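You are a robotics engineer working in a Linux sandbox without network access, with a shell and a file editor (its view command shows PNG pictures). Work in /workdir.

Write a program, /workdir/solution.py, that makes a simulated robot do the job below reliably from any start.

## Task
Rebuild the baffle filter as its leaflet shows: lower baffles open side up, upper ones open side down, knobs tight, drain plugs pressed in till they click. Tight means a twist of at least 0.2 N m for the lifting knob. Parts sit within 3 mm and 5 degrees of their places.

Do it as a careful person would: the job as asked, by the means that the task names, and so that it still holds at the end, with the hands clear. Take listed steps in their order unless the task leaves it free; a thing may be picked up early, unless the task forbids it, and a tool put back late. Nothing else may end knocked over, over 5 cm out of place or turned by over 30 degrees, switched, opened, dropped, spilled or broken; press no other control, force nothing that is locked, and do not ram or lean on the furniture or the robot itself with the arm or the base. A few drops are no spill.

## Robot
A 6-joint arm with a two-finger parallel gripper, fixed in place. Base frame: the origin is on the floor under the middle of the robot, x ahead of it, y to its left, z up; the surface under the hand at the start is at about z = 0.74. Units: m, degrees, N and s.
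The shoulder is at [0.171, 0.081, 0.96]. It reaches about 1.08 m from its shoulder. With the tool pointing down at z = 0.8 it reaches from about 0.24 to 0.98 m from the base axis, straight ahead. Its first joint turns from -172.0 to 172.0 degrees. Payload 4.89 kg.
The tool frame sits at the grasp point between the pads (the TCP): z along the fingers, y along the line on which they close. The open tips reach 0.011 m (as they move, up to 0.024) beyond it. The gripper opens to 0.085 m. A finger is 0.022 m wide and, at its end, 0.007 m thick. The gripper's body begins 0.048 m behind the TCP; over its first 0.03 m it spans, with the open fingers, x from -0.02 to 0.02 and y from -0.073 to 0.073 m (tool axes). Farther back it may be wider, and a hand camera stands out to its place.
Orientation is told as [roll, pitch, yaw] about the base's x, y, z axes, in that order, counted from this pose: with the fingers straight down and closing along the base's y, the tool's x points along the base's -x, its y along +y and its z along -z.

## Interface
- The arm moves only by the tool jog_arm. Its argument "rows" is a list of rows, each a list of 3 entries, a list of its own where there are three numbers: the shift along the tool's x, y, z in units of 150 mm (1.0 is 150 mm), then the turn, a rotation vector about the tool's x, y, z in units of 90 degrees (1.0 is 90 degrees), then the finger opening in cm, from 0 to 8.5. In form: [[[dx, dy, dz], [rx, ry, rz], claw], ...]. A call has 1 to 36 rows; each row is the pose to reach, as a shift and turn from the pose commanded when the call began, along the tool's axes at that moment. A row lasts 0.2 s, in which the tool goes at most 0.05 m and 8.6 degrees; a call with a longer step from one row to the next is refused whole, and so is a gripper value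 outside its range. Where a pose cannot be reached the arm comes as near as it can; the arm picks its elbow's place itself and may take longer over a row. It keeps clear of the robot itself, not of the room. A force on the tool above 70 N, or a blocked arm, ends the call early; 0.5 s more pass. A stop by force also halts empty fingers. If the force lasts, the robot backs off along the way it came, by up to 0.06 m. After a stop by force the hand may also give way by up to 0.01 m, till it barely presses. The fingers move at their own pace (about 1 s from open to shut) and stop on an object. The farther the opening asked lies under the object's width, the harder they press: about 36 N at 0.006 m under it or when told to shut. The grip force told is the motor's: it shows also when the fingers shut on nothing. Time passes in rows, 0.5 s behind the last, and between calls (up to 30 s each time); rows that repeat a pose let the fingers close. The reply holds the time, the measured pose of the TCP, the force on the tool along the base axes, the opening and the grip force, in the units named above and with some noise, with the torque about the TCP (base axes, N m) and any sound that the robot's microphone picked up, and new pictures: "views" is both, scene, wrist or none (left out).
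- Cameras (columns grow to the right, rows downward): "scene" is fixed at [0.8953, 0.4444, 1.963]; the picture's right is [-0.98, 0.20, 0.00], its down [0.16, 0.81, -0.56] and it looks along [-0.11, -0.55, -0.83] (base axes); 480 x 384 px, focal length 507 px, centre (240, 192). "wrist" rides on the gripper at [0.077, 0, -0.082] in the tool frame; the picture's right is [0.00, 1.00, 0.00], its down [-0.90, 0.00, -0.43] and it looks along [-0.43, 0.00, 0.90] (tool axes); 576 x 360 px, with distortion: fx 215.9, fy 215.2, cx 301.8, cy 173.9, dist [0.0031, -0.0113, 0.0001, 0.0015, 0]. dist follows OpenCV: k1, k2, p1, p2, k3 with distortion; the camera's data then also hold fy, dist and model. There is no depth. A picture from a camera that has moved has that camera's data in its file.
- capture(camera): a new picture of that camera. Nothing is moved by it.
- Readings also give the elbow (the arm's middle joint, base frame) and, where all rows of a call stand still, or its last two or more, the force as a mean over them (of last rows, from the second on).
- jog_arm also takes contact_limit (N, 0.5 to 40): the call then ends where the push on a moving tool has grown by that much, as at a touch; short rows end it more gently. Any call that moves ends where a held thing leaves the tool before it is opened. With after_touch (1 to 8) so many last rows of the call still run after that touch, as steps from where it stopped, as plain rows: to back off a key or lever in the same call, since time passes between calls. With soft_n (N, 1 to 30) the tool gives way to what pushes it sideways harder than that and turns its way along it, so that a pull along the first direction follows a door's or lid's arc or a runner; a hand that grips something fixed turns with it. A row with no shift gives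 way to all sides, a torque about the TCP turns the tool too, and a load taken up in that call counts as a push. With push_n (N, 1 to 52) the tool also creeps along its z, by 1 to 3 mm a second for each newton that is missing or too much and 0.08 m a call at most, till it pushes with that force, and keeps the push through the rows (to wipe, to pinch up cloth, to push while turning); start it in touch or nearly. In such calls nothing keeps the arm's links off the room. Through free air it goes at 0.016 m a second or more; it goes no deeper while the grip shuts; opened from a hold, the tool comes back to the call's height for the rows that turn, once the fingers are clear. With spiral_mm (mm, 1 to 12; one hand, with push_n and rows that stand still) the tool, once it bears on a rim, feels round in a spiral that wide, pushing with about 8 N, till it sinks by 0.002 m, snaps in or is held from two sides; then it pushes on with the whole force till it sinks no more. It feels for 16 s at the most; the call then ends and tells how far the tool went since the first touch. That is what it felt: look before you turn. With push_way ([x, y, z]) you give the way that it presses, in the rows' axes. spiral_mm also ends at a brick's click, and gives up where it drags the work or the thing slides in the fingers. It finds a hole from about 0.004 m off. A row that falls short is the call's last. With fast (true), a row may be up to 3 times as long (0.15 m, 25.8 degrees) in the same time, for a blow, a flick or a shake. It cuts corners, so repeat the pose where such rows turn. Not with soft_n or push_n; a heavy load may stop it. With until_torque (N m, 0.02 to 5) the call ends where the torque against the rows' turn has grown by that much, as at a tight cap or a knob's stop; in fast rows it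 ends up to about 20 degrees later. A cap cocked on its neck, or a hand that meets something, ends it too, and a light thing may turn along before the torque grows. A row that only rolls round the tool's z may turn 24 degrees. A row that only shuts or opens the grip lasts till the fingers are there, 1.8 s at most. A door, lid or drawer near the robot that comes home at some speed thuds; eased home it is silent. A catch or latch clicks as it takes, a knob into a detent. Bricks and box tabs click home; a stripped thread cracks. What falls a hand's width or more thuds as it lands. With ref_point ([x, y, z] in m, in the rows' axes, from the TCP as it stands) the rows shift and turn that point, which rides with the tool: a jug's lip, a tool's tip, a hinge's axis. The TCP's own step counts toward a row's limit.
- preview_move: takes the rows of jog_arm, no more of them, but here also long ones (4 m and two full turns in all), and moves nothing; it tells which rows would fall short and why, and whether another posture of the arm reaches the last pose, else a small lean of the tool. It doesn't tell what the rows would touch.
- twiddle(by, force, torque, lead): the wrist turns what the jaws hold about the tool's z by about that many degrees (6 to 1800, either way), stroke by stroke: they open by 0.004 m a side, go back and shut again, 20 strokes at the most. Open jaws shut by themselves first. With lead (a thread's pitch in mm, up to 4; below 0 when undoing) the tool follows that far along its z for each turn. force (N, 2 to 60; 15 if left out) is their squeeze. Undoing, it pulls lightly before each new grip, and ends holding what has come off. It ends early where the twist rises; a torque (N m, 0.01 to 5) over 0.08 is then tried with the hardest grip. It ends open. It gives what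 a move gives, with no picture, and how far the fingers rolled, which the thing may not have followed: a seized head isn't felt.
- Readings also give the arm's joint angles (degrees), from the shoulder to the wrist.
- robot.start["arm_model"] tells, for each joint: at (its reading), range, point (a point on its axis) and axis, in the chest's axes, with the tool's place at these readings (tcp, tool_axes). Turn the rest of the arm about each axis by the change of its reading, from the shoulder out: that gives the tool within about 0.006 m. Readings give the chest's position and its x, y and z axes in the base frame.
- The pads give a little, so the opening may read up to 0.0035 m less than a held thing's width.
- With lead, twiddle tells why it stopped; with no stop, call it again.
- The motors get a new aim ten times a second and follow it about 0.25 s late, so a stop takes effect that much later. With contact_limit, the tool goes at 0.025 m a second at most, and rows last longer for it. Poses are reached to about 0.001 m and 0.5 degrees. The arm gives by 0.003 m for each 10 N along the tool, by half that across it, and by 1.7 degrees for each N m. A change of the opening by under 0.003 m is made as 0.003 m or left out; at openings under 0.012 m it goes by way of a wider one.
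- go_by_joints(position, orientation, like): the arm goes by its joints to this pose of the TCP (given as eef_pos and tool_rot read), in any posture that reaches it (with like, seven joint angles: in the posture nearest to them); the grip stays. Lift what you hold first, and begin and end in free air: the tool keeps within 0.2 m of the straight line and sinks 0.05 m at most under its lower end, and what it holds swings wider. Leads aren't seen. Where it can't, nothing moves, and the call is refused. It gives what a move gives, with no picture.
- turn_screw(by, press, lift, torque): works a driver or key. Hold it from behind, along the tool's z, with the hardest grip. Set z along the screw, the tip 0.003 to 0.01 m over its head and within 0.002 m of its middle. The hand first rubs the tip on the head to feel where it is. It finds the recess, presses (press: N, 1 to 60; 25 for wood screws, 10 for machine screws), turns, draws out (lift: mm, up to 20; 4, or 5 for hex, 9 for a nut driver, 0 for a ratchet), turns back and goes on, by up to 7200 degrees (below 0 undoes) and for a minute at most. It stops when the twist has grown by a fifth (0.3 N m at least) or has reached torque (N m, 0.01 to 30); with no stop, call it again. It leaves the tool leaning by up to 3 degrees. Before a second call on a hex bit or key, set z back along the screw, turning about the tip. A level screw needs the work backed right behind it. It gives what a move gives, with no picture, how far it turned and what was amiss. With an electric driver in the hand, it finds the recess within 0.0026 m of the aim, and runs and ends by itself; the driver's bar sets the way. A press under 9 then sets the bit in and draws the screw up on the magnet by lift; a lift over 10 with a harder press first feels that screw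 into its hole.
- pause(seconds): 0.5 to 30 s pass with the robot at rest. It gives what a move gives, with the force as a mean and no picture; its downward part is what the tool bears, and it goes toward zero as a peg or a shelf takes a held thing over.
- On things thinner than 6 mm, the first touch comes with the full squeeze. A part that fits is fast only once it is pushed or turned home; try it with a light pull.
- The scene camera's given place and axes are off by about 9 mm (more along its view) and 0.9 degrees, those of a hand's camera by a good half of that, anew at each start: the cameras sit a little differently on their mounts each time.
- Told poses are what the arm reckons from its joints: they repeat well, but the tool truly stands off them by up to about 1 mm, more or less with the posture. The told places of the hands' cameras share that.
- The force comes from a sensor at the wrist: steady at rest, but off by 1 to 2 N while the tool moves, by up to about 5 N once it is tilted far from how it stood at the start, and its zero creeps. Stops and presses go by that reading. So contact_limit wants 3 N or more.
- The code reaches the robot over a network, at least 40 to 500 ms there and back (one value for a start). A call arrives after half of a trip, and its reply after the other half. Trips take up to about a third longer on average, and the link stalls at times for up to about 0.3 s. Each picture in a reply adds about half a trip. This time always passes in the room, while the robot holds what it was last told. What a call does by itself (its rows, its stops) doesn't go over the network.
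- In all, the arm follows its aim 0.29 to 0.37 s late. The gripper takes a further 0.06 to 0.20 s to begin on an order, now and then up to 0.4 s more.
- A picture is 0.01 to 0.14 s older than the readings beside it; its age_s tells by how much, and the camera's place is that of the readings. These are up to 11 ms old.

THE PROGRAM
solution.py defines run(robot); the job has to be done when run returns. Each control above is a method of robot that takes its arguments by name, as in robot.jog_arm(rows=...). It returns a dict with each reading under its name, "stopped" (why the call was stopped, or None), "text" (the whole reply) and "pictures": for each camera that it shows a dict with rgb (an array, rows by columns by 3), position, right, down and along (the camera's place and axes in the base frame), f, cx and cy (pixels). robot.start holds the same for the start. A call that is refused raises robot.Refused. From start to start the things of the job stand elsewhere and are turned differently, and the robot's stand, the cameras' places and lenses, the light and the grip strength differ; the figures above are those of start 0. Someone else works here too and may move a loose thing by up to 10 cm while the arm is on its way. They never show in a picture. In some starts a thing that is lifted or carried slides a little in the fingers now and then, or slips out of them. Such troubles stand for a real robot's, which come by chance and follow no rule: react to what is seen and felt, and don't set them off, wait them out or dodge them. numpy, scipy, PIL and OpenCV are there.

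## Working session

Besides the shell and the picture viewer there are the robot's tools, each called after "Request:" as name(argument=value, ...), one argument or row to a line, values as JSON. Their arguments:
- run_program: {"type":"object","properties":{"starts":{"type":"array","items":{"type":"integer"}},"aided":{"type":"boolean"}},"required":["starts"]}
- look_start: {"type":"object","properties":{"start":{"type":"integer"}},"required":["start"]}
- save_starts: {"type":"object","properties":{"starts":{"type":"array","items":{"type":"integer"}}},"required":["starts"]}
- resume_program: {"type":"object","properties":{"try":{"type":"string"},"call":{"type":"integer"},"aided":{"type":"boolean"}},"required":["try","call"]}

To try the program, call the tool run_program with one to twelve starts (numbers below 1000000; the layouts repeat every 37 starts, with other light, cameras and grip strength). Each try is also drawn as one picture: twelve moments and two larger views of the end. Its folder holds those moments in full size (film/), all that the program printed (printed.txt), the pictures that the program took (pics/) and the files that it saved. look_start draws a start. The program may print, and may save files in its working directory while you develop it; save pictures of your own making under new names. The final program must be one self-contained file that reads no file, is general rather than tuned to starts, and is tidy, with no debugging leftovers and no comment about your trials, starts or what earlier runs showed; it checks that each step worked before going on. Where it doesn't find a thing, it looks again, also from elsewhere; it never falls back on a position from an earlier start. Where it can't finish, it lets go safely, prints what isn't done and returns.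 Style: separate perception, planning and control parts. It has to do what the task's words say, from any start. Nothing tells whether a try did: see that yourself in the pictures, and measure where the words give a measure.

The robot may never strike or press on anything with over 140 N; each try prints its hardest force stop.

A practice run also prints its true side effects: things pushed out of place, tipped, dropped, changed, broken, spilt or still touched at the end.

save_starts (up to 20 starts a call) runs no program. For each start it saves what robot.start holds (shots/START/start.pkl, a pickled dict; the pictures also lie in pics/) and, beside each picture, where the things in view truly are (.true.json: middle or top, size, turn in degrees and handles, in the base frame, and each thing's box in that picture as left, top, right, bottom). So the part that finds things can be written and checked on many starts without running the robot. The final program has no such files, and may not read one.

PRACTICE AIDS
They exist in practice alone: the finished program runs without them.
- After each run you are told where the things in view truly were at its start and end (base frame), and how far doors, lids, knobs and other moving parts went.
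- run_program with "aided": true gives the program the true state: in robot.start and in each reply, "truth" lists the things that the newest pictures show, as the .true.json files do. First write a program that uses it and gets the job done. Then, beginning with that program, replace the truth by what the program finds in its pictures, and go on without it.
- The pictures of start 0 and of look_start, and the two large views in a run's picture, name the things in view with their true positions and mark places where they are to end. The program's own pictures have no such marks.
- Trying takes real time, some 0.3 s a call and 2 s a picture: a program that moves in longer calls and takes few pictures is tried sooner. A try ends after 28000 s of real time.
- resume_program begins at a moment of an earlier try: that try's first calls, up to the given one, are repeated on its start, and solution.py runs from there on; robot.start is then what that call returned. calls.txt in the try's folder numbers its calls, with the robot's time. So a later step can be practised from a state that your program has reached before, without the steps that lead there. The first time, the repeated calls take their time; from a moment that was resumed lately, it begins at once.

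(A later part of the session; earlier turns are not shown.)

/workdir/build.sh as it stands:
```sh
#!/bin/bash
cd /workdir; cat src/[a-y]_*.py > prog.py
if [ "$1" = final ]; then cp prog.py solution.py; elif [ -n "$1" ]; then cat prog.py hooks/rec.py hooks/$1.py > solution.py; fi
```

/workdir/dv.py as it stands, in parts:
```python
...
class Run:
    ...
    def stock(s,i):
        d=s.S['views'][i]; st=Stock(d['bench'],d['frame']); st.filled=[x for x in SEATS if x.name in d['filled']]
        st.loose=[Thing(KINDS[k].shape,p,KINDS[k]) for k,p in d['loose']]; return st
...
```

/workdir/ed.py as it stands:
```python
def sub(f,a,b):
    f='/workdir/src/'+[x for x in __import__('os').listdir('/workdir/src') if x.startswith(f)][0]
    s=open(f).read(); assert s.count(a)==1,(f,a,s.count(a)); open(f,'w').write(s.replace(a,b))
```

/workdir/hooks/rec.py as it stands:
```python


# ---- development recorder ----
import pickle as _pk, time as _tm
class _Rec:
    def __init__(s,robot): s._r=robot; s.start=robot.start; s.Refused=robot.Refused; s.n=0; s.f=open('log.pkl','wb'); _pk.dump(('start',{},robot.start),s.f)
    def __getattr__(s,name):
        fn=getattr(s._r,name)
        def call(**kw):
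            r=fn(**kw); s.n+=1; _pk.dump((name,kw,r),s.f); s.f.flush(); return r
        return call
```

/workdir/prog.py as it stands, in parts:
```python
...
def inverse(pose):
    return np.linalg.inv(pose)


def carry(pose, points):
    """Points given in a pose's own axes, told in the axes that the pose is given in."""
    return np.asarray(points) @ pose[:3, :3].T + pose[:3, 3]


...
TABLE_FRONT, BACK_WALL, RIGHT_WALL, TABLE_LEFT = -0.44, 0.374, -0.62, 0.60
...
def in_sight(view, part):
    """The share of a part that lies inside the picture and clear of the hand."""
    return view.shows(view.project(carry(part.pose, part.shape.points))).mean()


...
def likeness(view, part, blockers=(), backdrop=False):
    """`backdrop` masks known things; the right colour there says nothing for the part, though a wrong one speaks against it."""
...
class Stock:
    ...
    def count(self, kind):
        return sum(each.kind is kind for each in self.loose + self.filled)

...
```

```bash
cd /workdir; export OMP_NUM_THREADS=1 OPENBLAS_NUM_THREADS=1; python3 - <<'E'
from ed import sub
sub('d_','''def glares(view, part):''','''def on_table(bench, part):
    """Whether a part lies clear of the table's free edges, where the floor behind may pass for one."""
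    x, y, _ = carry(inverse(bench), part.position)
    return x > TABLE_FRONT + 0.04 and y < TABLE_LEFT - 0.04


def glares(view, part):''')
sub('d_','''            likes = {part: likeness(view, part, blockers) for part in parts}
            for part in sorted(parts, key=likes.get, reverse=True):
''','''            likes = {part: likeness(view, part, blockers) for part in parts if on_table(self.bench, part)}
            for part in sorted(likes, key=lambda part: -likes[part].score * likes[part].edges):
''')
sub('d_','''for part in parts if in_sight(view, part) > 0.65}''','''for part in parts
                 if in_sight(view, part) > 0.65 and on_table(self.bench, part)}''')
sub('d_','''    def suited(self, seat):''','''    def doubt(self, kind):
        """A part of this kind is missed: have those known measured anew, and forget kinds of which too many are known."""
        self.loose = [part for part in self.loose if self.count(part.kind) <= part.kind.count]
        for part in self.loose:
            if part.kind is kind:
                part.views = ()

    def suited(self, seat):''')
sub('t_','''        known = self.stock.suited(seat)
        for part in self.stock.loose:
            if part.kind is seat.kind:
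                part.views = ()
''','''        self.stock.doubt(seat.kind)
        known = self.stock.suited(seat)
''')
E
./build.sh; timeout 570 python3 t25.py $(ls -d runs/031*/ runs/028*/ runs/030_start27[19]/ | cut -d/ -f2)
```

```text
028_start223 [-0.04  0.16] 18 was 18 11s EXTRA knob[920, -424, 755] 429 
028_start225 [-0.11  0.09] 17 was 17 12s 
028_start228 [-0.09  0.11] 17 was 17 11s EXTRA baffle[737, -50, 757] 8  MISS baffle[0.731, -0.044, 0.754]
028_start230 [-0.02  0.18] 17 was 18 9s FLIP 
028_start233 [-0.02  0.18] 17 was 17 11s 
028_start236 [-0.13  0.07] 17 was 17 12s EXTRA baffle[866, 498, 757] 7  MISS baffle[0.873, 0.497, 0.754]
028_start240 [-0.08  0.12] 17 was 17 9s 
028_start244 [-0.11  0.09] 17 was 17 10s FLIP 
028_start246 [-0.11  0.09] 17 was 17 10s 
028_start248 [-0.09  0.11] 17 was 17 11s EXTRA baffle[869, 518, 757] 11  MISS baffle[0.88, 0.521, 0.753]
028_start252 [-0.12  0.08] 17 was 17 11s EXTRA baffle[710, -69, 757] 4  MISS baffle[0.707, -0.066, 0.755]
028_start256 [-0.09  0.11] 17 was 17 10s  
030_start271 [-0.16  0.04] 17 was 18 9s 
030_start279 [-0.03  0.17] 18 was 18 10s EXTRA baffle[949, -91, 752] 185 
031_start260 [0.04 0.24] 17 was 17 10s 
031_start261 [-0.17  0.03] 17 was 17 9s 
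031_start262 [-0.11  0.09] 17 was 17 11s 
031_start264 [-0.07  0.13] 17 was 18 9s 
031_start265 [-0.14  0.06] 17 was 17 11s EXTRA baffle[737, -50, 757] 8  MISS baffle[0.731, -0.044, 0.754]
031_start282 [-0.12  0.08] 17 was 17 9s 
031_start286 [0.04 0.24] 17 was 17 13s 
031_start290 [0.  0.2] 17 was 17 11s EXTRA baffle[828, 261, 757] 66  MISS baffle[0.825, 0.327, 0.757]
031_start291 [-0.13  0.07] 17 was 17 11s 
031_start292 [-0.06  0.14] 17 was 17 11s 
031_start294 [-0.15  0.05] 17 was 17 11s 
031_start295 [-0.06  0.14] 17 was 17 11s 
```

```bash
cd /workdir; for r in 028_start230 028_start244 031_start290 028_start223; do head -1 runs/$r/trace.txt | cut -c1-520; done; grep -h -B3 -A12 "fingers met" runs/031_start262/trace.txt | cut -c1-200; grep -c . runs/031_start290/trace.txt; grep -A8 "approach lower baffle [56]" runs/031_start290/trace.txt | cut -c1-160
```

```text
7/22 survey keeper[718, 146, 755]/0 keeper[781, 146, 755]/0 knob[725, -36, 768]/0 baffle[485, 445, 757]/0 baffle[606, 445, 757]/0 baffle[725, 445, 757]/0 baffle[545, 446, 757]/0 baffle[657, 502, 757]/180 baffle[785, 446, 757]/0 baffle[665, -155, 757]/180 baffle[605, -155, 757]/180 baffle[545, -154, 757]/180 baffle[485, -155, 757]/180 baffle[726, -154, 757]/180 knob[724, -56, 764]/90 drain [606, -282, 758]/89 knob[822, -365, 749]/180 drain [538, -280, 758]/87 frame [568.8, 145.6, 750.0] 90.02 in bench [-65.7, 0.5, 0
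10/33 survey keeper[717, -511, 755]/0 keeper[761, -556, 755]/0 knob[637, -674, 767]/0 baffle[976, -347, 757]/0 baffle[765, -135, 757]/0 baffle[990, -241, 757]/0 baffle[849, -220, 757]/0 baffle[778, -202, 757]/0 baffle[950, -185, 757]/180 baffle[424, -644, 757]/180 baffle[466, -685, 757]/180 baffle[510, -729, 757]/180 baffle[382, -601, 757]/180 baffle[340, -559, 757]/180 drain [545, -763, 758]/90 knob[305, -809, 753]/90 drain [393, -823, 753]/123 frame [611.3, -405.9, 750.1] 45.04 in bench [-65.3, 0.2, 0.2]
7/24 survey keeper[769, 96, 755]/0 keeper[831, 95, 755]/0 baffle[828, 261, 757]/0 knob[836, -161, 768]/0 knob[840, -86, 768]/1 baffle[595, 396, 757]/0 baffle[653, 395, 757]/0 baffle[715, 395, 757]/0 baffle[774, 395, 757]/0 baffle[500, 430, 755]/20 baffle[655, -204, 757]/180 baffle[596, -204, 757]/180 baffle[776, -205, 757]/180 baffle[715, -205, 757]/180 baffle[535, -204, 757]/180 drain [821, -208, 758]/90 drain [736, -337, 758]/90 frame [619.0, 95.3, 749.9] 89.69 in bench [-65.1, -0.2, -0.0]
7/24 survey keeper[647, -511, 755]/0 keeper[692, -532, 755]/0 knob[550, -641, 768]/0 knob[920, -424, 755]/68 baffle[864, -304, 757]/0 baffle[664, -132, 757]/0 baffle[737, -176, 757]/0 baffle[777, -218, 757]/0 baffle[944, -355, 756]/1 baffle[821, -261, 757]/0 baffle[354, -643, 757]/180 baffle[396, -685, 757]/180 baffle[439, -729, 757]/180 baffle[312, -600, 757]/180 baffle[270, -558, 757]/180 drain [249, -748, 748]/85 drain [339, -794, 758]/90 knob[395, -855, 768]/2 frame [540.8, -405.4, 750.0] 44.90 in bench [-65.5,
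103/286 inspect keeper[762, -556, 755]/0 keeper[717, -510, 755]/0
104/289 approach keeper bar 1 keeper[717, -510, 755]/0 lean 0>0 w30+16 cost 1.3
105/294 feel True left 0.2,1.0,-6.8 F 0.3,0,1.0
106/295 pick RAISED Setback the fingers met something beside the keeper bar
110/303 approach keeper bar 1 keeper[742, -459, 755]/0 lean 10>0 w30+7 cost 6.4
111/308 feel False left -0.6,0.2,-0.6 F 0.8,-0.1,1.7
112/310 pick w 30.4 d 0.2,0,0.6 r 0,0,0
113/312 measure_held d 0,0,0.4 r 0,-0.8,0 s0.61
113/312 frame True d 0,0.1,0 r 0,0,-0.1 [0.68 0.68]
114/315 feel True left -0.3,-0.3,-3.3 F 0.7,0,-0.2
115/316 lower True 0.3,0.3,1.6
117/319 frame True d 0,0.4,0 r 0,0,0 [0.65 0.65]
117/319 shows_seated True d 0.7,-0.1,-0.9 r 0.1,-0.3,-0.2 e0.81 c1.00
118/322 approach keeper bar 2 keeper[761, -556, 755]/0 lean 0>0 w30+16 cost 1.3
119/326 feel False left -0.5,0.4,0 F 0.6,0.2,-0.1
120/328 pick w 29.6 d 0.1,0,0 r 0,0,0
207
40/136 approach lower baffle 5 baffle[825, 327, 757]/0 lean 0>0 w30+16 cost 0.6
41/142 feel False left -0.1,-0.2,-0.4 F 0,0.4,0
42/143 pick w 29.9 d 0.2,0,0.4 r 0,0,0
43/146 measure_held d 0.4,0,-0.6 r 0,1.6,0 s0.57
43/146 frame True d 0,0,0 r 0,0,0 [0.71 0.71]
44/150 feel True left 0.4,-0.1,-5.7 F 0.6,0.4,0.2
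45/151 lower True -0.5,0.1,3.9
47/154 frame True d -0.1,0.1,0 r 0,0,0 [0.71 0.71]
47/154 shows_seated True d 0,-0.4,1.4 r 0.4,-1.5,-0.4 e0.71 c1.00
48/158 approach lower baffle 6 baffle[775, 395, 757]/0 lean 0>0 w30+16 cost 1.7
49/163 feel False left 0.3,0.1,0 F -0.1,-0.1,0.2
50/164 pick w 29.9 d -0.1,0,0 r 0,0,0
51/167 measure_held d -0.2,0,-0.2 r 0,-0.2,0 s0.63
51/167 frame True d -0.3,-0.1,0 r 0,0,0 [0.69 0.69]
52/170 feel False left 0,-0.5,0.3 F 0.2,0.2,-0.1
52/170 lower True 0,0.5,10.1
54/174 frame True d 0.1,-0.1,0 r 0,0,0 [0.69 0.69]
54/174 shows_seated True d -0.2,-0.4,1.0 r 0.1,-1.6,0.2 e0.74 c1.00
```

```bash
cd /workdir; ./build.sh dbg
```

```text
(no output)
```

Request:
run_program(
  starts=[266,267,270,273,277,281,320,285,287,288,289,293],
)

```text
start 266: the program ran to its end; ended at 811 s after 265 calls; force stops 0; side effects: none; picture: runs/032_start266/film.png
truly, at the start (base frame, m): baffle middle [0.44, 0.396, 0.755], turned -46.0 degrees; baffle middle [0.545, 0.395, 0.757], turned 0.0 degrees; baffle middle [0.605, 0.395, 0.757], turned 0.0 degrees; baffle middle [0.665, 0.395, 0.757], turned 0.0 degrees; baffle middle [0.725, 0.395, 0.757], turned 0.0 degrees; baffle middle [0.799, 0.474, 0.757], turned -16.0 degrees; baffle middle [0.485, -0.205, 0.757], turned 180.0 degrees; baffle middle [0.545, -0.205, 0.757], turned 180.0 degrees; baffle middle [0.605, -0.205, 0.757], turned 180.0 degrees; baffle middle [0.665, -0.205, 0.757], turned 180.0 degrees; baffle middle [0.725, -0.205, 0.757], turned 180.0 degrees; keeper bar middle [0.719, 0.095, 0.755], turned -90.0 degrees; keeper bar middle [0.787, 0.199, 0.755], turned -89.0 degrees; lifting knob middle [0.747, -0.076, 0.763], turned -143.0 degrees; lifting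 knob middle [0.8, -0.195, 0.763], turned 158.0 degrees; drain plug middle [0.827, -0.15, 0.748], turned 71.0 degrees
truly, at the end (base frame, m): baffle middle [0.569, -0.02, 0.763], turned -90.0 degrees; baffle middle [0.569, 0.026, 0.763], turned -90.0 degrees; baffle middle [0.57, 0.072, 0.763], turned -90.0 degrees; baffle middle [0.57, 0.117, 0.763], turned -90.0 degrees; baffle middle [0.57, 0.164, 0.763], turned -90.0 degrees; baffle middle [0.57, 0.209, 0.763], turned -90.0 degrees; baffle middle [0.569, 0.002, 0.771], turned -90.0 degrees; baffle middle [0.57, 0.048, 0.771], turned -90.0 degrees; baffle middle [0.569, 0.094, 0.771], turned -90.0 degrees; baffle middle [0.569, 0.141, 0.771], turned -90.0 degrees; baffle middle [0.57, 0.187, 0.771], turned -90.0 degrees; keeper bar middle [0.482, 0.094, 0.783], turned -90.0 degrees; keeper bar middle [0.655, 0.094, 0.783], turned 90.0 degrees; lifting knob middle [0.475, 0.095, 0.802], turned -159.0 degrees; lifting knob middle [0.663, 0.095, 0.802], turned 143.0 degrees; drain plug middle [0.569, -0.053, 0.774], turned 88.0 degrees
lower baffle 4: the jaws missed the baffle
lower baffle 4: the baffle is not as it was seen
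drain plug 2: the drain plug cannot be seated as it is held
drain plug 2: the drain plug cannot be seated as it is held
drain plug 2: the drain plug is not as it was seen
The filter is rebuilt.

start 267: the program ran to its end; ended at 700 s after 253 calls; force stops 0; side effects: none; picture: runs/032_start267/film.png
truly, at the start (base frame, m): baffle middle [0.485, 0.445, 0.757], turned 0.0 degrees; baffle middle [0.545, 0.445, 0.757], turned 0.0 degrees; baffle middle [0.605, 0.445, 0.757], turned 0.0 degrees; baffle middle [0.657, 0.502, 0.757], turned -174.0 degrees; baffle middle [0.725, 0.445, 0.757], turned 0.0 degrees; baffle middle [0.785, 0.445, 0.757], turned 0.0 degrees; baffle middle [0.485, -0.155, 0.757], turned -180.0 degrees; baffle middle [0.545, -0.155, 0.757], turned -180.0 degrees; baffle middle [0.605, -0.155, 0.757], turned -180.0 degrees; baffle middle [0.665, -0.155, 0.757], turned -180.0 degrees; baffle middle [0.725, -0.155, 0.757], turned -180.0 degrees; keeper bar middle [0.719, 0.145, 0.755], turned -90.0 degrees; keeper bar middle [0.781, 0.145, 0.755], turned 90.0 degrees; lifting knob middle [0.725, -0.037, 0.763], turned -10.0 degrees; lifting knob middle [0.822, -0.366, 0.753], turned -23.0 degrees; drain plug middle [0.61, -0.283, 0.758], turned -19.0 degrees
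truly, at the end (base frame, m): baffle middle [0.57, 0.03, 0.763], turned -90.0 degrees; baffle middle [0.57, 0.076, 0.763], turned 90.0 degrees; baffle middle [0.57, 0.122, 0.763], turned -90.0 degrees; baffle middle [0.57, 0.168, 0.763], turned 90.0 degrees; baffle middle [0.57, 0.214, 0.763], turned -90.0 degrees; baffle middle [0.569, 0.26, 0.763], turned -90.0 degrees; baffle middle [0.57, 0.053, 0.771], turned -90.0 degrees; baffle middle [0.569, 0.099, 0.771], turned -90.0 degrees; baffle middle [0.57, 0.145, 0.771], turned -90.0 degrees; baffle middle [0.569, 0.191, 0.771], turned -90.0 degrees; baffle middle [0.57, 0.237, 0.771], turned -90.0 degrees; keeper bar middle [0.483, 0.145, 0.783], turned -90.0 degrees; keeper bar middle [0.656, 0.145, 0.783], turned 90.0 degrees; lifting knob middle [0.475, 0.145, 0.802], turned -23.0 degrees; lifting knob middle [0.663, 0.145, 0.802], turned -45.0 degrees; drain plug middle [0.569, 0.293, 0.774], turned 66.0 degrees
lower baffle 6: the jaws missed the baffle
lower baffle 6: the baffle is not as it was seen
The filter is rebuilt.

start 270: the program ran to its end; ended at 638 s after 240 calls; force stops 0; side effects: none; picture: runs/032_start270/film.png
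truly, at the start (base frame, m): baffle middle [0.513, 0.526, 0.757], turned -175.0 degrees; baffle middle [0.595, 0.445, 0.757], turned 0.0 degrees; baffle middle [0.655, 0.445, 0.757], turned 0.0 degrees; baffle middle [0.715, 0.445, 0.757], turned 0.0 degrees; baffle middle [0.775, 0.445, 0.757], turned 0.0 degrees; baffle middle [0.878, 0.484, 0.755], turned 152.0 degrees; baffle middle [0.535, -0.155, 0.757], turned -180.0 degrees; baffle middle [0.595, -0.155, 0.757], turned -180.0 degrees; baffle middle [0.655, -0.155, 0.757], turned -180.0 degrees; baffle middle [0.715, -0.155, 0.757], turned -180.0 degrees; baffle middle [0.775, -0.155, 0.757], turned -180.0 degrees; keeper bar middle [0.769, 0.145, 0.755], turned -90.0 degrees; keeper bar middle [0.831, 0.145, 0.755], turned 90.0 degrees; lifting knob middle [0.838, -0.029, 0.763], turned -96.0 degrees; lifting knob middle [0.917, -0.145, 0.753], turned -98.0 degrees; drain plug middle [0.797, -0.291, 0.758], turned 176.0 degrees
truly, at the end (base frame, m): baffle middle [0.62, 0.031, 0.763], turned 90.0 degrees; baffle middle [0.619, 0.076, 0.763], turned 90.0 degrees; baffle middle [0.619, 0.123, 0.763], turned -90.0 degrees; baffle middle [0.619, 0.168, 0.763], turned -90.0 degrees; baffle middle [0.619, 0.214, 0.763], turned -90.0 degrees; baffle middle [0.619, 0.261, 0.763], turned 90.0 degrees; baffle middle [0.62, 0.053, 0.771], turned -90.0 degrees; baffle middle [0.62, 0.099, 0.771], turned -90.0 degrees; baffle middle [0.619, 0.145, 0.771], turned -90.0 degrees; baffle middle [0.619, 0.191, 0.771], turned -90.0 degrees; baffle middle [0.619, 0.237, 0.771], turned -90.0 degrees; keeper bar middle [0.533, 0.145, 0.783], turned -90.0 degrees; keeper bar middle [0.705, 0.146, 0.783], turned 90.0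 degrees; lifting knob middle [0.525, 0.145, 0.802], turned -109.0 degrees; lifting knob middle [0.713, 0.145, 0.802], turned -22.0 degrees; drain plug middle [0.619, -0.002, 0.774], turned -122.0 degrees
The filter is rebuilt.

start 273: the program ran to its end; ended at 696 s after 254 calls; force stops 0; side effects: none; picture: runs/032_start273/film.png
truly, at the start (base frame, m): baffle middle [0.496, 0.429, 0.755], turned -159.0 degrees; baffle middle [0.595, 0.445, 0.757], turned 0.0 degrees; baffle middle [0.655, 0.445, 0.757], turned 0.0 degrees; baffle middle [0.715, 0.445, 0.757], turned 0.0 degrees; baffle middle [0.775, 0.445, 0.757], turned 0.0 degrees; baffle middle [0.873, 0.497, 0.754], turned -180.0 degrees; baffle middle [0.535, -0.155, 0.757], turned -180.0 degrees; baffle middle [0.595, -0.155, 0.757], turned -180.0 degrees; baffle middle [0.655, -0.155, 0.757], turned -180.0 degrees; baffle middle [0.715, -0.155, 0.757], turned -180.0 degrees; baffle middle [0.775, -0.155, 0.757], turned -180.0 degrees; keeper bar middle [0.769, 0.145, 0.755], turned -90.0 degrees; keeper bar middle [0.831, 0.145, 0.755], turned 90.0 degrees; lifting knob middle [0.833, -0.08, 0.763], turned -90.0 degrees; lifting knob middle [0.876, -0.237, 0.753], turned 80.0 degrees; drain plug middle [0.58, -0.265, 0.758], turned -157.0 degrees
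truly, at the end (base frame, m): baffle middle [0.619, 0.03, 0.763], turned 90.0 degrees; baffle middle [0.62, 0.077, 0.763], turned 90.0 degrees; baffle middle [0.619, 0.122, 0.763], turned -90.0 degrees; baffle middle [0.62, 0.168, 0.763], turned -90.0 degrees; baffle middle [0.62, 0.213, 0.763], turned -90.0 degrees; baffle middle [0.619, 0.259, 0.763], turned -90.0 degrees; baffle middle [0.62, 0.053, 0.771], turned 90.0 degrees; baffle middle [0.62, 0.099, 0.771], turned -90.0 degrees; baffle middle [0.619, 0.145, 0.771], turned -90.0 degrees; baffle middle [0.62, 0.191, 0.771], turned -90.0 degrees; baffle middle [0.62, 0.237, 0.771], turned -90.0 degrees; keeper bar middle [0.533, 0.146, 0.783], turned -90.0 degrees; keeper bar middle [0.706, 0.145, 0.783], turned 90.0 degrees; lifting knob middle [0.525, 0.145, 0.802], turned -105.0 degrees; lifting knob middle [0.713, 0.145, 0.802], turned 66.0 degrees; drain plug middle [0.619, 0.292, 0.774], turned -87.0 degrees
lower baffle 2: the jaws missed the baffle
lower baffle 2: the baffle is not as it was seen
upper baffle 1: stopped in row 5: the held thing left the tool; the commanded pose is now the measured one
drain plug 1: the drain plug cannot be seated as it is held
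The filter is rebuilt.

start 277: the program ran to its end; ended at 637 s after 245 calls; force stops 0; side effects: none; picture: runs/032_start277/film.png
truly, at the start (base frame, m): baffle middle [0.535, 0.395, 0.757], turned 0.0 degrees; baffle middle [0.595, 0.395, 0.757], turned 0.0 degrees; baffle middle [0.655, 0.395, 0.757], turned 0.0 degrees; baffle middle [0.715, 0.395, 0.757], turned 0.0 degrees; baffle middle [0.774, 0.333, 0.757], turned 180.0 degrees; baffle middle [0.835, 0.395, 0.757], turned 0.0 degrees; baffle middle [0.535, -0.205, 0.757], turned -180.0 degrees; baffle middle [0.595, -0.205, 0.757], turned 180.0 degrees; baffle middle [0.655, -0.205, 0.757], turned 180.0 degrees; baffle middle [0.715, -0.205, 0.757], turned 180.0 degrees; baffle middle [0.775, -0.205, 0.757], turned 180.0 degrees; keeper bar middle [0.769, 0.095, 0.755], turned -90.0 degrees; keeper bar middle [0.831, 0.095, 0.755], turned 90.0 degrees; lifting knob middle [0.833, -0.13, 0.763], turned -90.0 degrees; lifting knob middle [0.825, -0.274, 0.764], turned 110.0 degrees; drain plug middle [0.676, -0.319, 0.758], turned -170.0 degrees
truly, at the end (base frame, m): baffle middle [0.62, -0.019, 0.763], turned -90.0 degrees; baffle middle [0.619, 0.026, 0.763], turned -90.0 degrees; baffle middle [0.62, 0.072, 0.763], turned 90.0 degrees; baffle middle [0.62, 0.118, 0.763], turned -90.0 degrees; baffle middle [0.62, 0.164, 0.763], turned 90.0 degrees; baffle middle [0.62, 0.21, 0.763], turned -90.0 degrees; baffle middle [0.62, 0.003, 0.771], turned -90.0 degrees; baffle middle [0.62, 0.049, 0.771], turned -90.0 degrees; baffle middle [0.62, 0.095, 0.771], turned -90.0 degrees; baffle middle [0.62, 0.141, 0.771], turned -90.0 degrees; baffle middle [0.62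, 0.187, 0.771], turned -90.0 degrees; keeper bar middle [0.534, 0.095, 0.783], turned -90.0 degrees; keeper bar middle [0.706, 0.095, 0.783], turned 90.0 degrees; lifting knob middle [0.525, 0.095, 0.802], turned -107.0 degrees; lifting knob middle [0.714, 0.095, 0.802], turned 109.0 degrees; drain plug middle [0.62, 0.242, 0.774], turned 45.0 degrees
The filter is rebuilt.

start 281: the program ran to its end; ended at 706 s after 243 calls; force stops 0; side effects: none; picture: runs/032_start281/film.png
truly, at the start (base frame, m): baffle middle [0.764, -0.135, 0.757], turned -45.0 degrees; baffle middle [0.777, -0.202, 0.757], turned -49.0 degrees; baffle middle [0.848, -0.219, 0.757], turned -45.0 degrees; baffle middle [0.952, -0.184, 0.757], turned 138.0 degrees; baffle middle [0.988, -0.24, 0.757], turned 138.0 degrees; baffle middle [0.976, -0.347, 0.757], turned -45.0 degrees; baffle middle [0.339, -0.559, 0.757], turned 135.0 degrees; baffle middle [0.382, -0.601, 0.757], turned 135.0 degrees; baffle middle [0.424, -0.644, 0.757], turned 135.0 degrees; baffle middle [0.467, -0.686, 0.757], turned 135.0 degrees; baffle middle [0.509, -0.728, 0.757], turned 135.0 degrees; keeper bar middle [0.717, -0.512, 0.755], turned -135.0 degrees; keeper bar middle [0.761, -0.556, 0.755], turned 45.0 degrees; lifting knob middle [0.637, -0.674, 0.763], turned -94.0 degrees; lifting knob middle [0.306, -0.804, 0.753], turned -10.0 degrees; drain plug middle [0.396, -0.823, 0.751], turned -92.0 degrees
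truly, at the end (base frame, m): baffle middle [0.53, -0.487, 0.763], turned -135.0 degrees; baffle middle [0.562, -0.455, 0.763], turned 45.0 degrees; baffle middle [0.595, -0.423, 0.763], turned -135.0 degrees; baffle middle [0.627, -0.39, 0.763], turned 45.0 degrees; baffle middle [0.659, -0.357, 0.763], turned 45.0 degrees; baffle middle [0.692, -0.325, 0.763], turned -135.0 degrees; baffle middle [0.546, -0.471, 0.771], turned -135.0 degrees; baffle middle [0.579, -0.439, 0.771], turned -135.0 degrees; baffle middle [0.611, -0.406, 0.771], turned -135.0 degrees; baffle middle [0.643, -0.374, 0.771], turned -135.0 degrees; baffle middle [0.676, -0.342, 0.771], turned -135.0 degrees; keeper bar middle [0.55, -0.346, 0.783], turned -135.0 degrees; keeper bar middle [0.672, -0.467, 0.783], turned 45.0 degrees; lifting knob middle [0.544, -0.34, 0.802], turned -121.0 degrees; lifting knob middle [0.677, -0.472, 0.802], turned 121.0 degrees; drain plug middle [0.507, -0.51, 0.774], turned -13.0 degrees
The filter is rebuilt.

start 320: the program ran to its end; ended at 778 s after 265 calls; force stops 0; side effects: none; picture: runs/032_start320/film.png
truly, at the start (base frame, m): baffle middle [0.786, -0.071, 0.757], turned -62.0 degrees; baffle middle [0.806, -0.177, 0.757], turned -45.0 degrees; baffle middle [0.886, -0.185, 0.757], turned 146.0 degrees; baffle middle [0.891, -0.262, 0.757], turned -45.0 degrees; baffle middle [0.933, -0.304, 0.757], turned -45.0 degrees; baffle middle [1.058, -0.326, 0.755], turned -88.0 degrees; baffle middle [0.339, -0.559, 0.757], turned 135.0 degrees; baffle middle [0.382, -0.601, 0.757], turned 135.0 degrees; baffle middle [0.424, -0.644, 0.757], turned 135.0 degrees; baffle middle [0.467, -0.686, 0.757], turned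 135.0 degrees; baffle middle [0.509, -0.728, 0.757], turned 135.0 degrees; keeper bar middle [0.727, -0.494, 0.755], turned 50.0 degrees; keeper bar middle [0.761, -0.556, 0.755], turned 45.0 degrees; lifting knob middle [0.612, -0.607, 0.763], turned -29.0 degrees; lifting knob middle [0.549, -0.832, 0.753], turned 69.0 degrees; drain plug middle [0.373, -0.758, 0.758], turned -142.0 degrees
truly, at the end (base frame, m): baffle middle [0.529, -0.488, 0.763], turned -135.0 degrees; baffle middle [0.563, -0.455, 0.763], turned 45.0 degrees; baffle middle [0.595, -0.423, 0.763], turned 45.0 degrees; baffle middle [0.628, -0.39, 0.763], turned -135.0 degrees; baffle middle [0.66, -0.357, 0.763], turned -135.0 degrees; baffle middle [0.692, -0.325, 0.763], turned -135.0 degrees; baffle middle [0.546, -0.472, 0.771], turned -135.0 degrees; baffle middle [0.578, -0.439, 0.771], turned -135.0 degrees; baffle middle [0.611, -0.407, 0.771], turned -135.0 degrees; baffle middle [0.644, -0.374, 0.771], turned -135.0 degrees; baffle middle [0.676, -0.342, 0.771], turned -135.0 degrees; keeper bar middle [0.55, -0.346, 0.783], turned -135.0 degrees; keeper bar middle [0.671, -0.467, 0.783], turned 45.0 degrees; lifting knob middle [0.545, -0.34, 0.802], turned -42.0 degrees; lifting knob middle [0.677, -0.473, 0.802], turned 66.0 degrees; drain plug middle [0.507, -0.51, 0.774], turned -51.0 degrees
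lower baffle 4: the jaws missed the baffle
lower baffle 4: the baffle is not as it was seen
drain plug 2: the drain plug cannot be seated as it is held
The filter is rebuilt.

start 285: the program ran to its end; ended at 760 s after 263 calls; force stops 0; side effects: none; picture: runs/032_start285/film.png
truly, at the start (base frame, m): baffle middle [0.535, 0.395, 0.757], turned 0.0 degrees; baffle middle [0.595, 0.395, 0.757], turned 0.0 degrees; baffle middle [0.655, 0.395, 0.757], turned 0.0 degrees; baffle middle [0.715, 0.395, 0.757], turned 0.0 degrees; baffle middle [0.782, 0.335, 0.757], turned 3.0 degrees; baffle middle [0.88, 0.522, 0.753], turned 17.0 degrees; baffle middle [0.535, -0.205, 0.757], turned -180.0 degrees; baffle middle [0.595, -0.205, 0.757], turned -180.0 degrees; baffle middle [0.655, -0.205, 0.757], turned -180.0 degrees; baffle middle [0.715, -0.205, 0.757], turned -180.0 degrees; baffle middle [0.775, -0.205, 0.757], turned -180.0 degrees; keeper bar middle [0.763, 0.051, 0.755], turned 95.0 degrees; keeper bar middle [0.831, 0.095, 0.755], turned 90.0 degrees; lifting knob middle [0.833, -0.13, 0.763], turned -90.0 degrees; lifting knob middle [0.877, -0.219, 0.753], turned 31.0 degrees; drain plug middle [0.881, -0.167, 0.748], turned 111.0 degrees
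truly, at the end (base frame, m): baffle middle [0.62, -0.02, 0.763], turned -89.0 degrees; baffle middle [0.619, 0.026, 0.763], turned -90.0 degrees; baffle middle [0.62, 0.072, 0.763], turned 91.0 degrees; baffle middle [0.619, 0.118, 0.763], turned -90.0 degrees; baffle middle [0.619, 0.164, 0.763], turned -90.0 degrees; baffle middle [0.619, 0.21, 0.763], turned -90.0 degrees; baffle middle [0.619, 0.049, 0.771], turned -90.0 degrees; baffle middle [0.62, 0.003, 0.771], turned -90.0 degrees; baffle middle [0.619, 0.095, 0.771], turned -89.0 degrees; baffle middle [0.62, 0.141, 0.771], turned -89.0 degrees; baffle middle [0.619, 0.187, 0.771], turned -90.0 degrees; keeper bar middle [0.705, 0.095, 0.783], turned 90.0 degrees; keeper bar middle [0.532, 0.094, 0.783], turned -89.0 degrees; lifting knob middle [0.525, 0.095, 0.802], turned -103.0 degrees; lifting knob middle [0.713, 0.095, 0.802], turned 17.0 degrees; drain plug middle [0.618, 0.242, 0.774], turned 91.0 degrees
lower baffle 6: the fingers met something beside the baffle
upper baffle 1: stopped in row 5: the held thing left the tool; the commanded pose is now the measured one
upper baffle 5: the baffle cannot be seated as it is held
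keeper bar 1: stopped in row 4: the held thing left the tool; the commanded pose is now the measured one
The filter is rebuilt.

start 287: the program ran to its end; ended at 702 s after 256 calls; force stops 0; side effects: none; picture: runs/032_start287/film.png
truly, at the start (base frame, m): baffle middle [0.733, -0.048, 0.757], turned -78.0 degrees; baffle middle [0.735, -0.177, 0.757], turned -45.0 degrees; baffle middle [0.778, -0.219, 0.757], turned -45.0 degrees; baffle middle [0.82, -0.262, 0.757], turned -45.0 degrees; baffle middle [0.863, -0.304, 0.757], turned -45.0 degrees; baffle middle [0.905, -0.346, 0.757], turned -45.0 degrees; baffle middle [0.269, -0.559, 0.757], turned 135.0 degrees; baffle middle [0.311, -0.601, 0.757], turned 135.0 degrees; baffle middle [0.354, -0.643, 0.757], turned 135.0 degrees; baffle middle [0.396, -0.686, 0.757], turned 135.0 degrees; baffle middle [0.438, -0.728, 0.757], turned 135.0 degrees; keeper bar middle [0.646, -0.512, 0.755], turned -135.0 degrees; keeper bar middle [0.69, -0.556, 0.755], turned 45.0 degrees; lifting knob middle [0.55, -0.683, 0.763], turned -165.0 degrees; lifting knob middle [0.211, -0.76, 0.753], turned -124.0 degrees; drain plug middle [0.501, -0.858, 0.748], turned 152.0 degrees
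truly, at the end (base frame, m): baffle middle [0.459, -0.488, 0.763], turned -135.0 degrees; baffle middle [0.492, -0.455, 0.763], turned -135.0 degrees; baffle middle [0.525, -0.423, 0.763], turned 45.0 degrees; baffle middle [0.557, -0.39, 0.763], turned -135.0 degrees; baffle middle [0.59, -0.357, 0.763], turned -135.0 degrees; baffle middle [0.621, -0.324, 0.763], turned -135.0 degrees; baffle middle [0.476, -0.471, 0.771], turned -135.0 degrees; baffle middle [0.509, -0.439, 0.771], turned -135.0 degrees; baffle middle [0.541, -0.406, 0.771], turned -135.0 degrees; baffle middle [0.573, -0.373, 0.771], turned -135.0 degrees; baffle middle [0.606, -0.341, 0.771], turned -135.0 degrees; keeper bar middle [0.48, -0.345, 0.783], turned -135.0 degrees; keeper bar middle [0.602, -0.468, 0.783], turned 45.0 degrees; lifting knob middle [0.474, -0.339, 0.802], turned 177.0 degrees; lifting knob middle [0.607, -0.473, 0.802], turned -115.0 degrees; drain plug middle [0.436, -0.51, 0.774], turned 118.0 degrees
The filter is rebuilt.

start 288: the program ran to its end; ended at 753 s after 260 calls; force stops 0; side effects: none; picture: runs/032_start288/film.png
truly, at the start (base frame, m): baffle middle [0.762, -0.004, 0.754], turned -55.0 degrees; baffle middle [0.815, -0.08, 0.757], turned -43.0 degrees; baffle middle [0.849, -0.148, 0.757], turned -45.0 degrees; baffle middle [0.891, -0.191, 0.757], turned -45.0 degrees; baffle middle [0.933, -0.233, 0.757], turned -45.0 degrees; baffle middle [1.056, -0.252, 0.756], turned 169.0 degrees; baffle middle [0.339, -0.488, 0.757], turned 135.0 degrees; baffle middle [0.382, -0.53, 0.757], turned 135.0 degrees; baffle middle [0.424, -0.573, 0.757], turned 135.0 degrees; baffle middle [0.467, -0.615, 0.757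], turned 135.0 degrees; baffle middle [0.509, -0.658, 0.757], turned 135.0 degrees; keeper bar middle [0.685, -0.469, 0.755], turned 40.0 degrees; keeper bar middle [0.761, -0.485, 0.755], turned 45.0 degrees; lifting knob middle [0.603, -0.646, 0.763], turned -135.0 degrees; lifting knob middle [0.542, -0.736, 0.764], turned -166.0 degrees; drain plug middle [0.496, -0.848, 0.748], turned 103.0 degrees
truly, at the end (base frame, m): baffle middle [0.53, -0.417, 0.763], turned 45.0 degrees; baffle middle [0.562, -0.384, 0.763], turned -135.0 degrees; baffle middle [0.594, -0.351, 0.763], turned -135.0 degrees; baffle middle [0.627, -0.319, 0.763], turned -135.0 degrees; baffle middle [0.66, -0.287, 0.763], turned -135.0 degrees; baffle middle [0.692, -0.254, 0.763], turned -135.0 degrees; baffle middle [0.546, -0.401, 0.771], turned -135.0 degrees; baffle middle [0.578, -0.369, 0.771], turned -135.0 degrees; baffle middle [0.611, -0.336, 0.771], turned -135.0 degrees; baffle middle [0.643, -0.303, 0.771], turned -135.0 degrees; baffle middle [0.675, -0.27, 0.771], turned -135.0 degrees; keeper bar middle [0.672, -0.397, 0.783], turned 45.0 degrees; keeper bar middle [0.55, -0.274, 0.783], turned -135.0 degrees; lifting knob middle [0.544, -0.269, 0.802], turned -149.0 degrees; lifting knob middle [0.677, -0.402, 0.802], turned -167.0 degrees; drain plug middle [0.506, -0.44, 0.774], turned 31.0 degrees
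lower baffle 2: the jaws missed the baffle
lower baffle 2: the baffle is not as it was seen
The filter is rebuilt.

start 289: the program ran to its end; ended at 724 s after 264 calls; force stops 0; side effects: none; picture: runs/032_start289/film.png
truly, at the start (base frame, m): baffle middle [0.707, -0.066, 0.755], turned -66.0 degrees; baffle middle [0.7, -0.212, 0.757], turned -45.0 degrees; baffle middle [0.742, -0.255, 0.757], turned -45.0 degrees; baffle middle [0.785, -0.297, 0.757], turned -45.0 degrees; baffle middle [0.827, -0.34, 0.757], turned -45.0 degrees; baffle middle [0.906, -0.378, 0.757], turned 109.0 degrees; baffle middle [0.233, -0.594, 0.757], turned 135.0 degrees; baffle middle [0.276, -0.636, 0.757], turned 135.0 degrees; baffle middle [0.318, -0.679, 0.757], turned 135.0 degrees; baffle middle [0.36, -0.721, 0.757], turned 135.0 degrees; baffle middle [0.403, -0.764, 0.757], turned 135.0 degrees; keeper bar middle [0.568, -0.598, 0.755], turned -141.0 degrees; keeper bar middle [0.655, -0.591, 0.755], turned 45.0 degrees; lifting knob middle [0.52, -0.742, 0.763], turned -85.0 degrees; lifting knob middle [0.411, -0.902, 0.753], turned 10.0 degrees; drain plug middle [0.283, -0.814, 0.758], turned 93.0 degrees
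truly, at the end (base frame, m): baffle middle [0.423, -0.523, 0.763], turned -135.0 degrees; baffle middle [0.455, -0.491, 0.763], turned -135.0 degrees; baffle middle [0.487, -0.458, 0.763], turned -135.0 degrees; baffle middle [0.521, -0.426, 0.763], turned -135.0 degrees; baffle middle [0.553, -0.393, 0.763], turned -135.0 degrees; baffle middle [0.585, -0.36, 0.763], turned 45.0 degrees; baffle middle [0.439, -0.506, 0.771], turned -135.0 degrees; baffle middle [0.471, -0.474, 0.771], turned -135.0 degrees; baffle middle [0.504, -0.442, 0.771], turned -135.0 degrees; baffle middle [0.536, -0.409, 0.771], turned -135.0 degrees; baffle middle [0.569, -0.377, 0.771], turned -135.0 degrees; keeper bar middle [0.443, -0.381, 0.783], turned -135.0 degrees; keeper bar middle [0.565, -0.503, 0.783], turned 45.0 degrees; lifting knob middle [0.438, -0.375, 0.802], turned -110.0 degrees; lifting knob middle [0.57, -0.508, 0.802], turned -25.0 degrees; drain plug middle [0.399, -0.545, 0.774], turned 77.0 degrees
lower baffle 4: stopped in row 5: the held thing left the tool; the commanded pose is now the measured one
lower baffle 5: the jaws missed the baffle
lower baffle 5: the baffle is not as it was seen
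keeper bar 2: stopped in row 4: the held thing left the tool; the commanded pose is now the measured one
knob 2: stopped in row 6: the held thing left the tool; the commanded pose is now the measured one
The filter is rebuilt.

start 293: the program ran to its end; ended at 722 s after 266 calls; force stops 0; side effects: none; picture: runs/032_start293/film.png
truly, at the start (base frame, m): baffle middle [0.728, -0.17, 0.757], turned -45.0 degrees; baffle middle [0.771, -0.212, 0.757], turned -45.0 degrees; baffle middle [0.813, -0.255, 0.757], turned -45.0 degrees; baffle middle [0.864, -0.277, 0.757], turned -39.0 degrees; baffle middle [0.898, -0.339, 0.757], turned -45.0 degrees; baffle middle [1.027, -0.335, 0.757], turned -63.0 degrees; baffle middle [0.304, -0.594, 0.757], turned 135.0 degrees; baffle middle [0.346, -0.636, 0.757], turned 135.0 degrees; baffle middle [0.389, -0.679, 0.757], turned 135.0 degrees; baffle middle [0.431, -0.721, 0.757], turned 135.0 degrees; baffle middle [0.474, -0.764, 0.757], turned 135.0 degrees; keeper bar middle [0.681, -0.547, 0.755], turned -135.0 degrees; keeper bar middle [0.726, -0.591, 0.755], turned 45.0 degrees; lifting knob middle [0.614, -0.712, 0.763], turned 108.0 degrees; lifting knob middle [0.408, -0.879, 0.763], turned 100.0 degrees; drain plug middle [0.353, -0.801, 0.758], turned 74.0 degrees
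truly, at the end (base frame, m): baffle middle [0.495, -0.523, 0.763], turned -135.0 degrees; baffle middle [0.527, -0.49, 0.763], turned -135.0 degrees; baffle middle [0.56, -0.458, 0.763], turned 45.0 degrees; baffle middle [0.593, -0.425, 0.763], turned -135.0 degrees; baffle middle [0.625, -0.394, 0.763], turned -135.0 degrees; baffle middle [0.657, -0.36, 0.763], turned 45.0 degrees; baffle middle [0.511, -0.507, 0.771], turned -135.0 degrees; baffle middle [0.544, -0.474, 0.771], turned -135.0 degrees; baffle middle [0.576, -0.442, 0.771], turned -135.0 degrees; baffle middle [0.609, -0.409, 0.771], turned -135.0 degrees; baffle middle [0.641, -0.376, 0.771], turned -135.0 degrees; keeper bar middle [0.516, -0.381, 0.783], turned -135.0 degrees; keeper bar middle [0.638, -0.502, 0.783], turned 45.0 degrees; lifting knob middle [0.509, -0.375, 0.802], turned 90.0 degrees; lifting knob middle [0.642, -0.508, 0.802], turned 90.0 degrees; drain plug middle [0.472, -0.545, 0.774], turned 74.0 degrees
lower baffle 3: stopped in row 5: the held thing left the tool; the commanded pose is now the measured one
upper baffle 1: stopped in row 7: the held thing left the tool; the commanded pose is now the measured one
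upper baffle 4: stopped in row 10: the held thing left the tool; the commanded pose is now the measured one
The filter is rebuilt.
```

```bash
cd /workdir; for r in 032_start266 032_start273 032_start320; do echo == $r; grep -B7 -A14 -m1 "insert RAISED Setback the drain" runs/$r/trace.txt | cut -c1-170; done; echo; grep -B5 -A3 "cannot be seated" runs/032_start285/trace.txt | cut -c1-170 | head -12; grep -A16 "insert RAISED Setback the drain" runs/032_start266/trace.txt | tail -17 | cut -c1-170
```

```text
== 032_start266
219/684 measure_held d 0,0,0 r 0,-0.1,0 s0.30
220/686 feel True left -0.2,-0.1,-5.2 F -0.9,0.3,0.3
223/698 approach drain plug 2 drain [675, -164, 758]/90 lean 60>30 w16+16 cost 5.5
224/706 feel False left 0.3,-0.2,-0.3 F 1.4,0.6,-0.5
225/708 pick w 15.3 d -0.3,0,0.1 r 0,0,0
226/711 measure_held d -1.1,0,-0.9 r 0,15.2,0 s0.62
226/711 frame True d 0.8,0.1,0 r 0,0,0.1 [0.6  0.62]
226/711 insert RAISED Setback the drain plug cannot be seated as it is held
226/711 place RAISED Setback the drain plug cannot be seated as it is held
227/713 feel False left 0,-0.2,0.1 F 0.3,0.6,-1.7
230/719 measure_held d 0,0,0 r 0,0.2,0 s0.42
231/722 feel True left -0.3,-0.5,-5.6 F 0.4,0.5,0.1
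235/734 approach drain plug 2 drain [541, 374, 759]/73 lean 48>25 w16+16 cost 4.2
237/740 feel False left 0.7,0.2,-0.6 F 0.1,0.9,-0.4
238/741 pick w 15.3 d 0,0,0.9 r 0,0,0
239/745 measure_held d -1.4,0,-1.3 r 0,10.8,0 s0.51
239/745 frame True d 1.2,0.1,0 r 0,0,-0.1 [0.59 0.59]
239/745 insert RAISED Setback the drain plug cannot be seated as it is held
239/745 place RAISED Setback the drain plug cannot be seated as it is held
240/747 feel False left -0.2,0.1,0.1 F 0.2,-0.4,-0.4
243/751 measure_held d -0.1,0,-0.1 r 0,0.4,0 s0.30
244/754 feel True left 0.3,0,-4.6 F 0.7,0.1,1.0
== 032_start273
204/551 frame True d -0.2,-0.1,0 r 0,0,0 [0.8 0.8]
204/551 shows_seated True d 0.2,0.3,0.3 r 0.8,-0.2,0 e0.72 c0.94
205/554 approach drain plug 1 drain [579, -261, 760]/83 lean 57>26 w16+16 cost 5.2
206/560 feel False left -0.5,-0.5,-0.2 F 2.4,2.6,0.8
207/562 pick w 15.2 d 0.1,0,0.5 r 0,0,0
208/566 measure_held d -0.4,0,-0.3 r 0,5.1,0 s0.41
208/566 frame True d 0.6,0,0 r 0,0,0.1 [0.77 0.77]
208/566 insert RAISED Setback the drain plug cannot be seated as it is held
208/566 place RAISED Setback the drain plug cannot be seated as it is held
209/567 feel False left 0.5,0.2,-0.2 F -2.3,-0.9,0.3
212/572 measure_held d 0,0,0 r 0,0.3,0 s0.40
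213/574 feel True left 0.1,0.2,-5.3 F -2.2,-0.6,2.1
217/588 approach drain plug 1 drain [603, 405, 765]/0 lean 0>0 w16+16 cost 0.1
219/595 feel False left -0.5,0.2,0.1 F 0,-0.3,-0.2
220/596 pick w 15.2 d -0.2,0,-0.1 r 0,0,0
221/598 measure_held d 0.5,0,0.4 r 0,0.2,0 s0.69
221/598 frame True d -0.4,0.1,0 r 0,0,-0.1 [0.81 0.81]
222/601 feel True left -0.3,0.2,-3.1 F 0.2,-0.1,0
224/606 press (9,) {} None  z 803.8
224/606 lower True 0.3,-0.1,-0.9
226/610 frame True d -0.1,-0.2,0 r 0,0,-0.1 [0.83 0.83]
226/610 shows_seated True d 0.3,-0.1,0.4 r 0.1,0.4,0 e0.83 c0.95
== 032_start320
232/672 measure_held d -0.1,0,-0.1 r 0,0.9,0 s0.70
233/674 feel True left 0.2,-0.2,-3.5 F 0.3,0.1,1.6
239/702 approach drain plug 2 drain [430, -706, 757]/90 lean 60>30 w16+16 cost 6.5
240/715 feel False left 1.2,0.4,-0.5 F 0.4,1.3,1.4
241/717 pick w 14.8 d -1.0,0,-0.7 r 0,0,0
242/719 measure_held d -0.7,0,-0.5 r 0,0.3,0 s0.69
242/719 frame True d 1.1,-0.2,0 r 0,0,-0.2 [0.71 0.71]
242/719 insert RAISED Setback the drain plug cannot be seated as it is held
242/719 place RAISED Setback the drain plug cannot be seated as it is held
243/721 feel False left -0.1,0.2,0.5 F 0.4,-0.2,-0.9
246/726 measure_held d 0,0,0 r 0,0.3,0 s0.58
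247/728 feel True left 0,-0.2,-3.9 F 0.7,-0.4,0.2
251/741 approach drain plug 2 drain [416, -580, 765]/0 lean 0>0 w16+16 cost 0.1
252/749 feel False left -0.3,-0.3,0.2 F -0.1,0,0
253/750 pick w 15.2 d 0.4,0,-0.2 r 0,0,0
254/753 measure_held d 0.6,0,0.4 r 0,0.5,0 s0.65
254/753 frame True d 0.6,0,0 r 0,0,0 [0.82 0.82]
255/755 feel True left 0.1,0.2,-2.9 F -0.1,-0.3,0.8
257/761 press (9,) {} None  z 804.1
257/761 lower True -0.3,0,-0.7
259/764 frame True d -0.4,0,0 r 0,0,0 [0.82 0.82]
259/764 shows_seated True d 0.2,0,0 r -0.1,-0.2,0 e0.84 c0.98

107/309 feel True left -0.2,0.7,-15.6 F 0.4,0.2,1.0
107/309 lower False 0.2,-0.7,13.1
108/311 feel False left 0.1,0.1,0.6 F -0.2,0.6,-1.4
109/313 measure_held d 61.7,0,3.6 r 0,-1.8,0 s0.51
109/313 frame True d -0.1,-0.3,0 r 0,0,0 [0.64 0.64]
109/313 insert RAISED Setback the baffle cannot be seated as it is held
109/313 place RAISED Setback the baffle cannot be seated as it is held
110/315 feel False left 0.3,0,0 F -0.3,0.1,-1.4
113/320 measure_held d 0.4,0,-2.1 r 0,0.9,0 s0.30
114/322 feel False left 0.5,0.3,-0.3 F -0.5,-0.1,0.4
239/745 insert RAISED Setback the drain plug cannot be seated as it is held
239/745 place RAISED Setback the drain plug cannot be seated as it is held
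240/747 feel False left -0.2,0.1,0.1 F 0.2,-0.4,-0.4
243/751 measure_held d -0.1,0,-0.1 r 0,0.4,0 s0.30
244/754 feel True left 0.3,0,-4.6 F 0.7,0.1,1.0
247/763 approach RAISED Setback the drain plug is not as it was seen
251/775 approach drain plug 2 drain [635, -166, 765]/0 lean 0>0 w16+16 cost 0.1
252/781 feel False left -0.5,0.2,0.2 F 0.3,0.2,0.4
253/782 pick w 15.3 d -0.4,0,-0.2 r 0,0,0
254/784 measure_held d -0.4,0,-0.3 r 0,0.3,0 s0.54
254/784 frame True d -0.6,0.1,0 r 0,0,0.1 [0.62 0.62]
255/787 feel True left -0.8,0.3,-2.5 F 1.0,0,-1.5
257/793 press (9,) {} None  z 802.8
257/793 lower True 0.9,-0.2,-1.2
259/797 frame True d -0.1,-0.3,0 r 0,0,0 [0.6 0.6]
259/797 shows_seated True d 0,-0.9,-2.3 r 0.5,-0.6,0 e0.74 c0.97
261/801 feel True left 0.2,-0.1,-8.2 F -0.2,-0.1,0.4
```

```bash
cd /workdir && cat build.sh && wc -l src/* && ls -d 0*_* | tail -5
```

```text
#!/bin/bash
cd /workdir; cat src/[a-y]_*.py > prog.py
if [ "$1" = final ]; then cp prog.py solution.py; elif [ -n "$1" ]; then cat prog.py hooks/rec.py hooks/$1.py > solution.py; fi
   305 src/a_geometry.py
   322 src/b_view.py
   105 src/c_bench.py
   426 src/d_parts.py
   234 src/g_space.py
   260 src/h_moves.py
   133 src/m_control.py
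   484 src/t_job.py
  2269 totalls: cannot access '0*_*': No such file or directory
```

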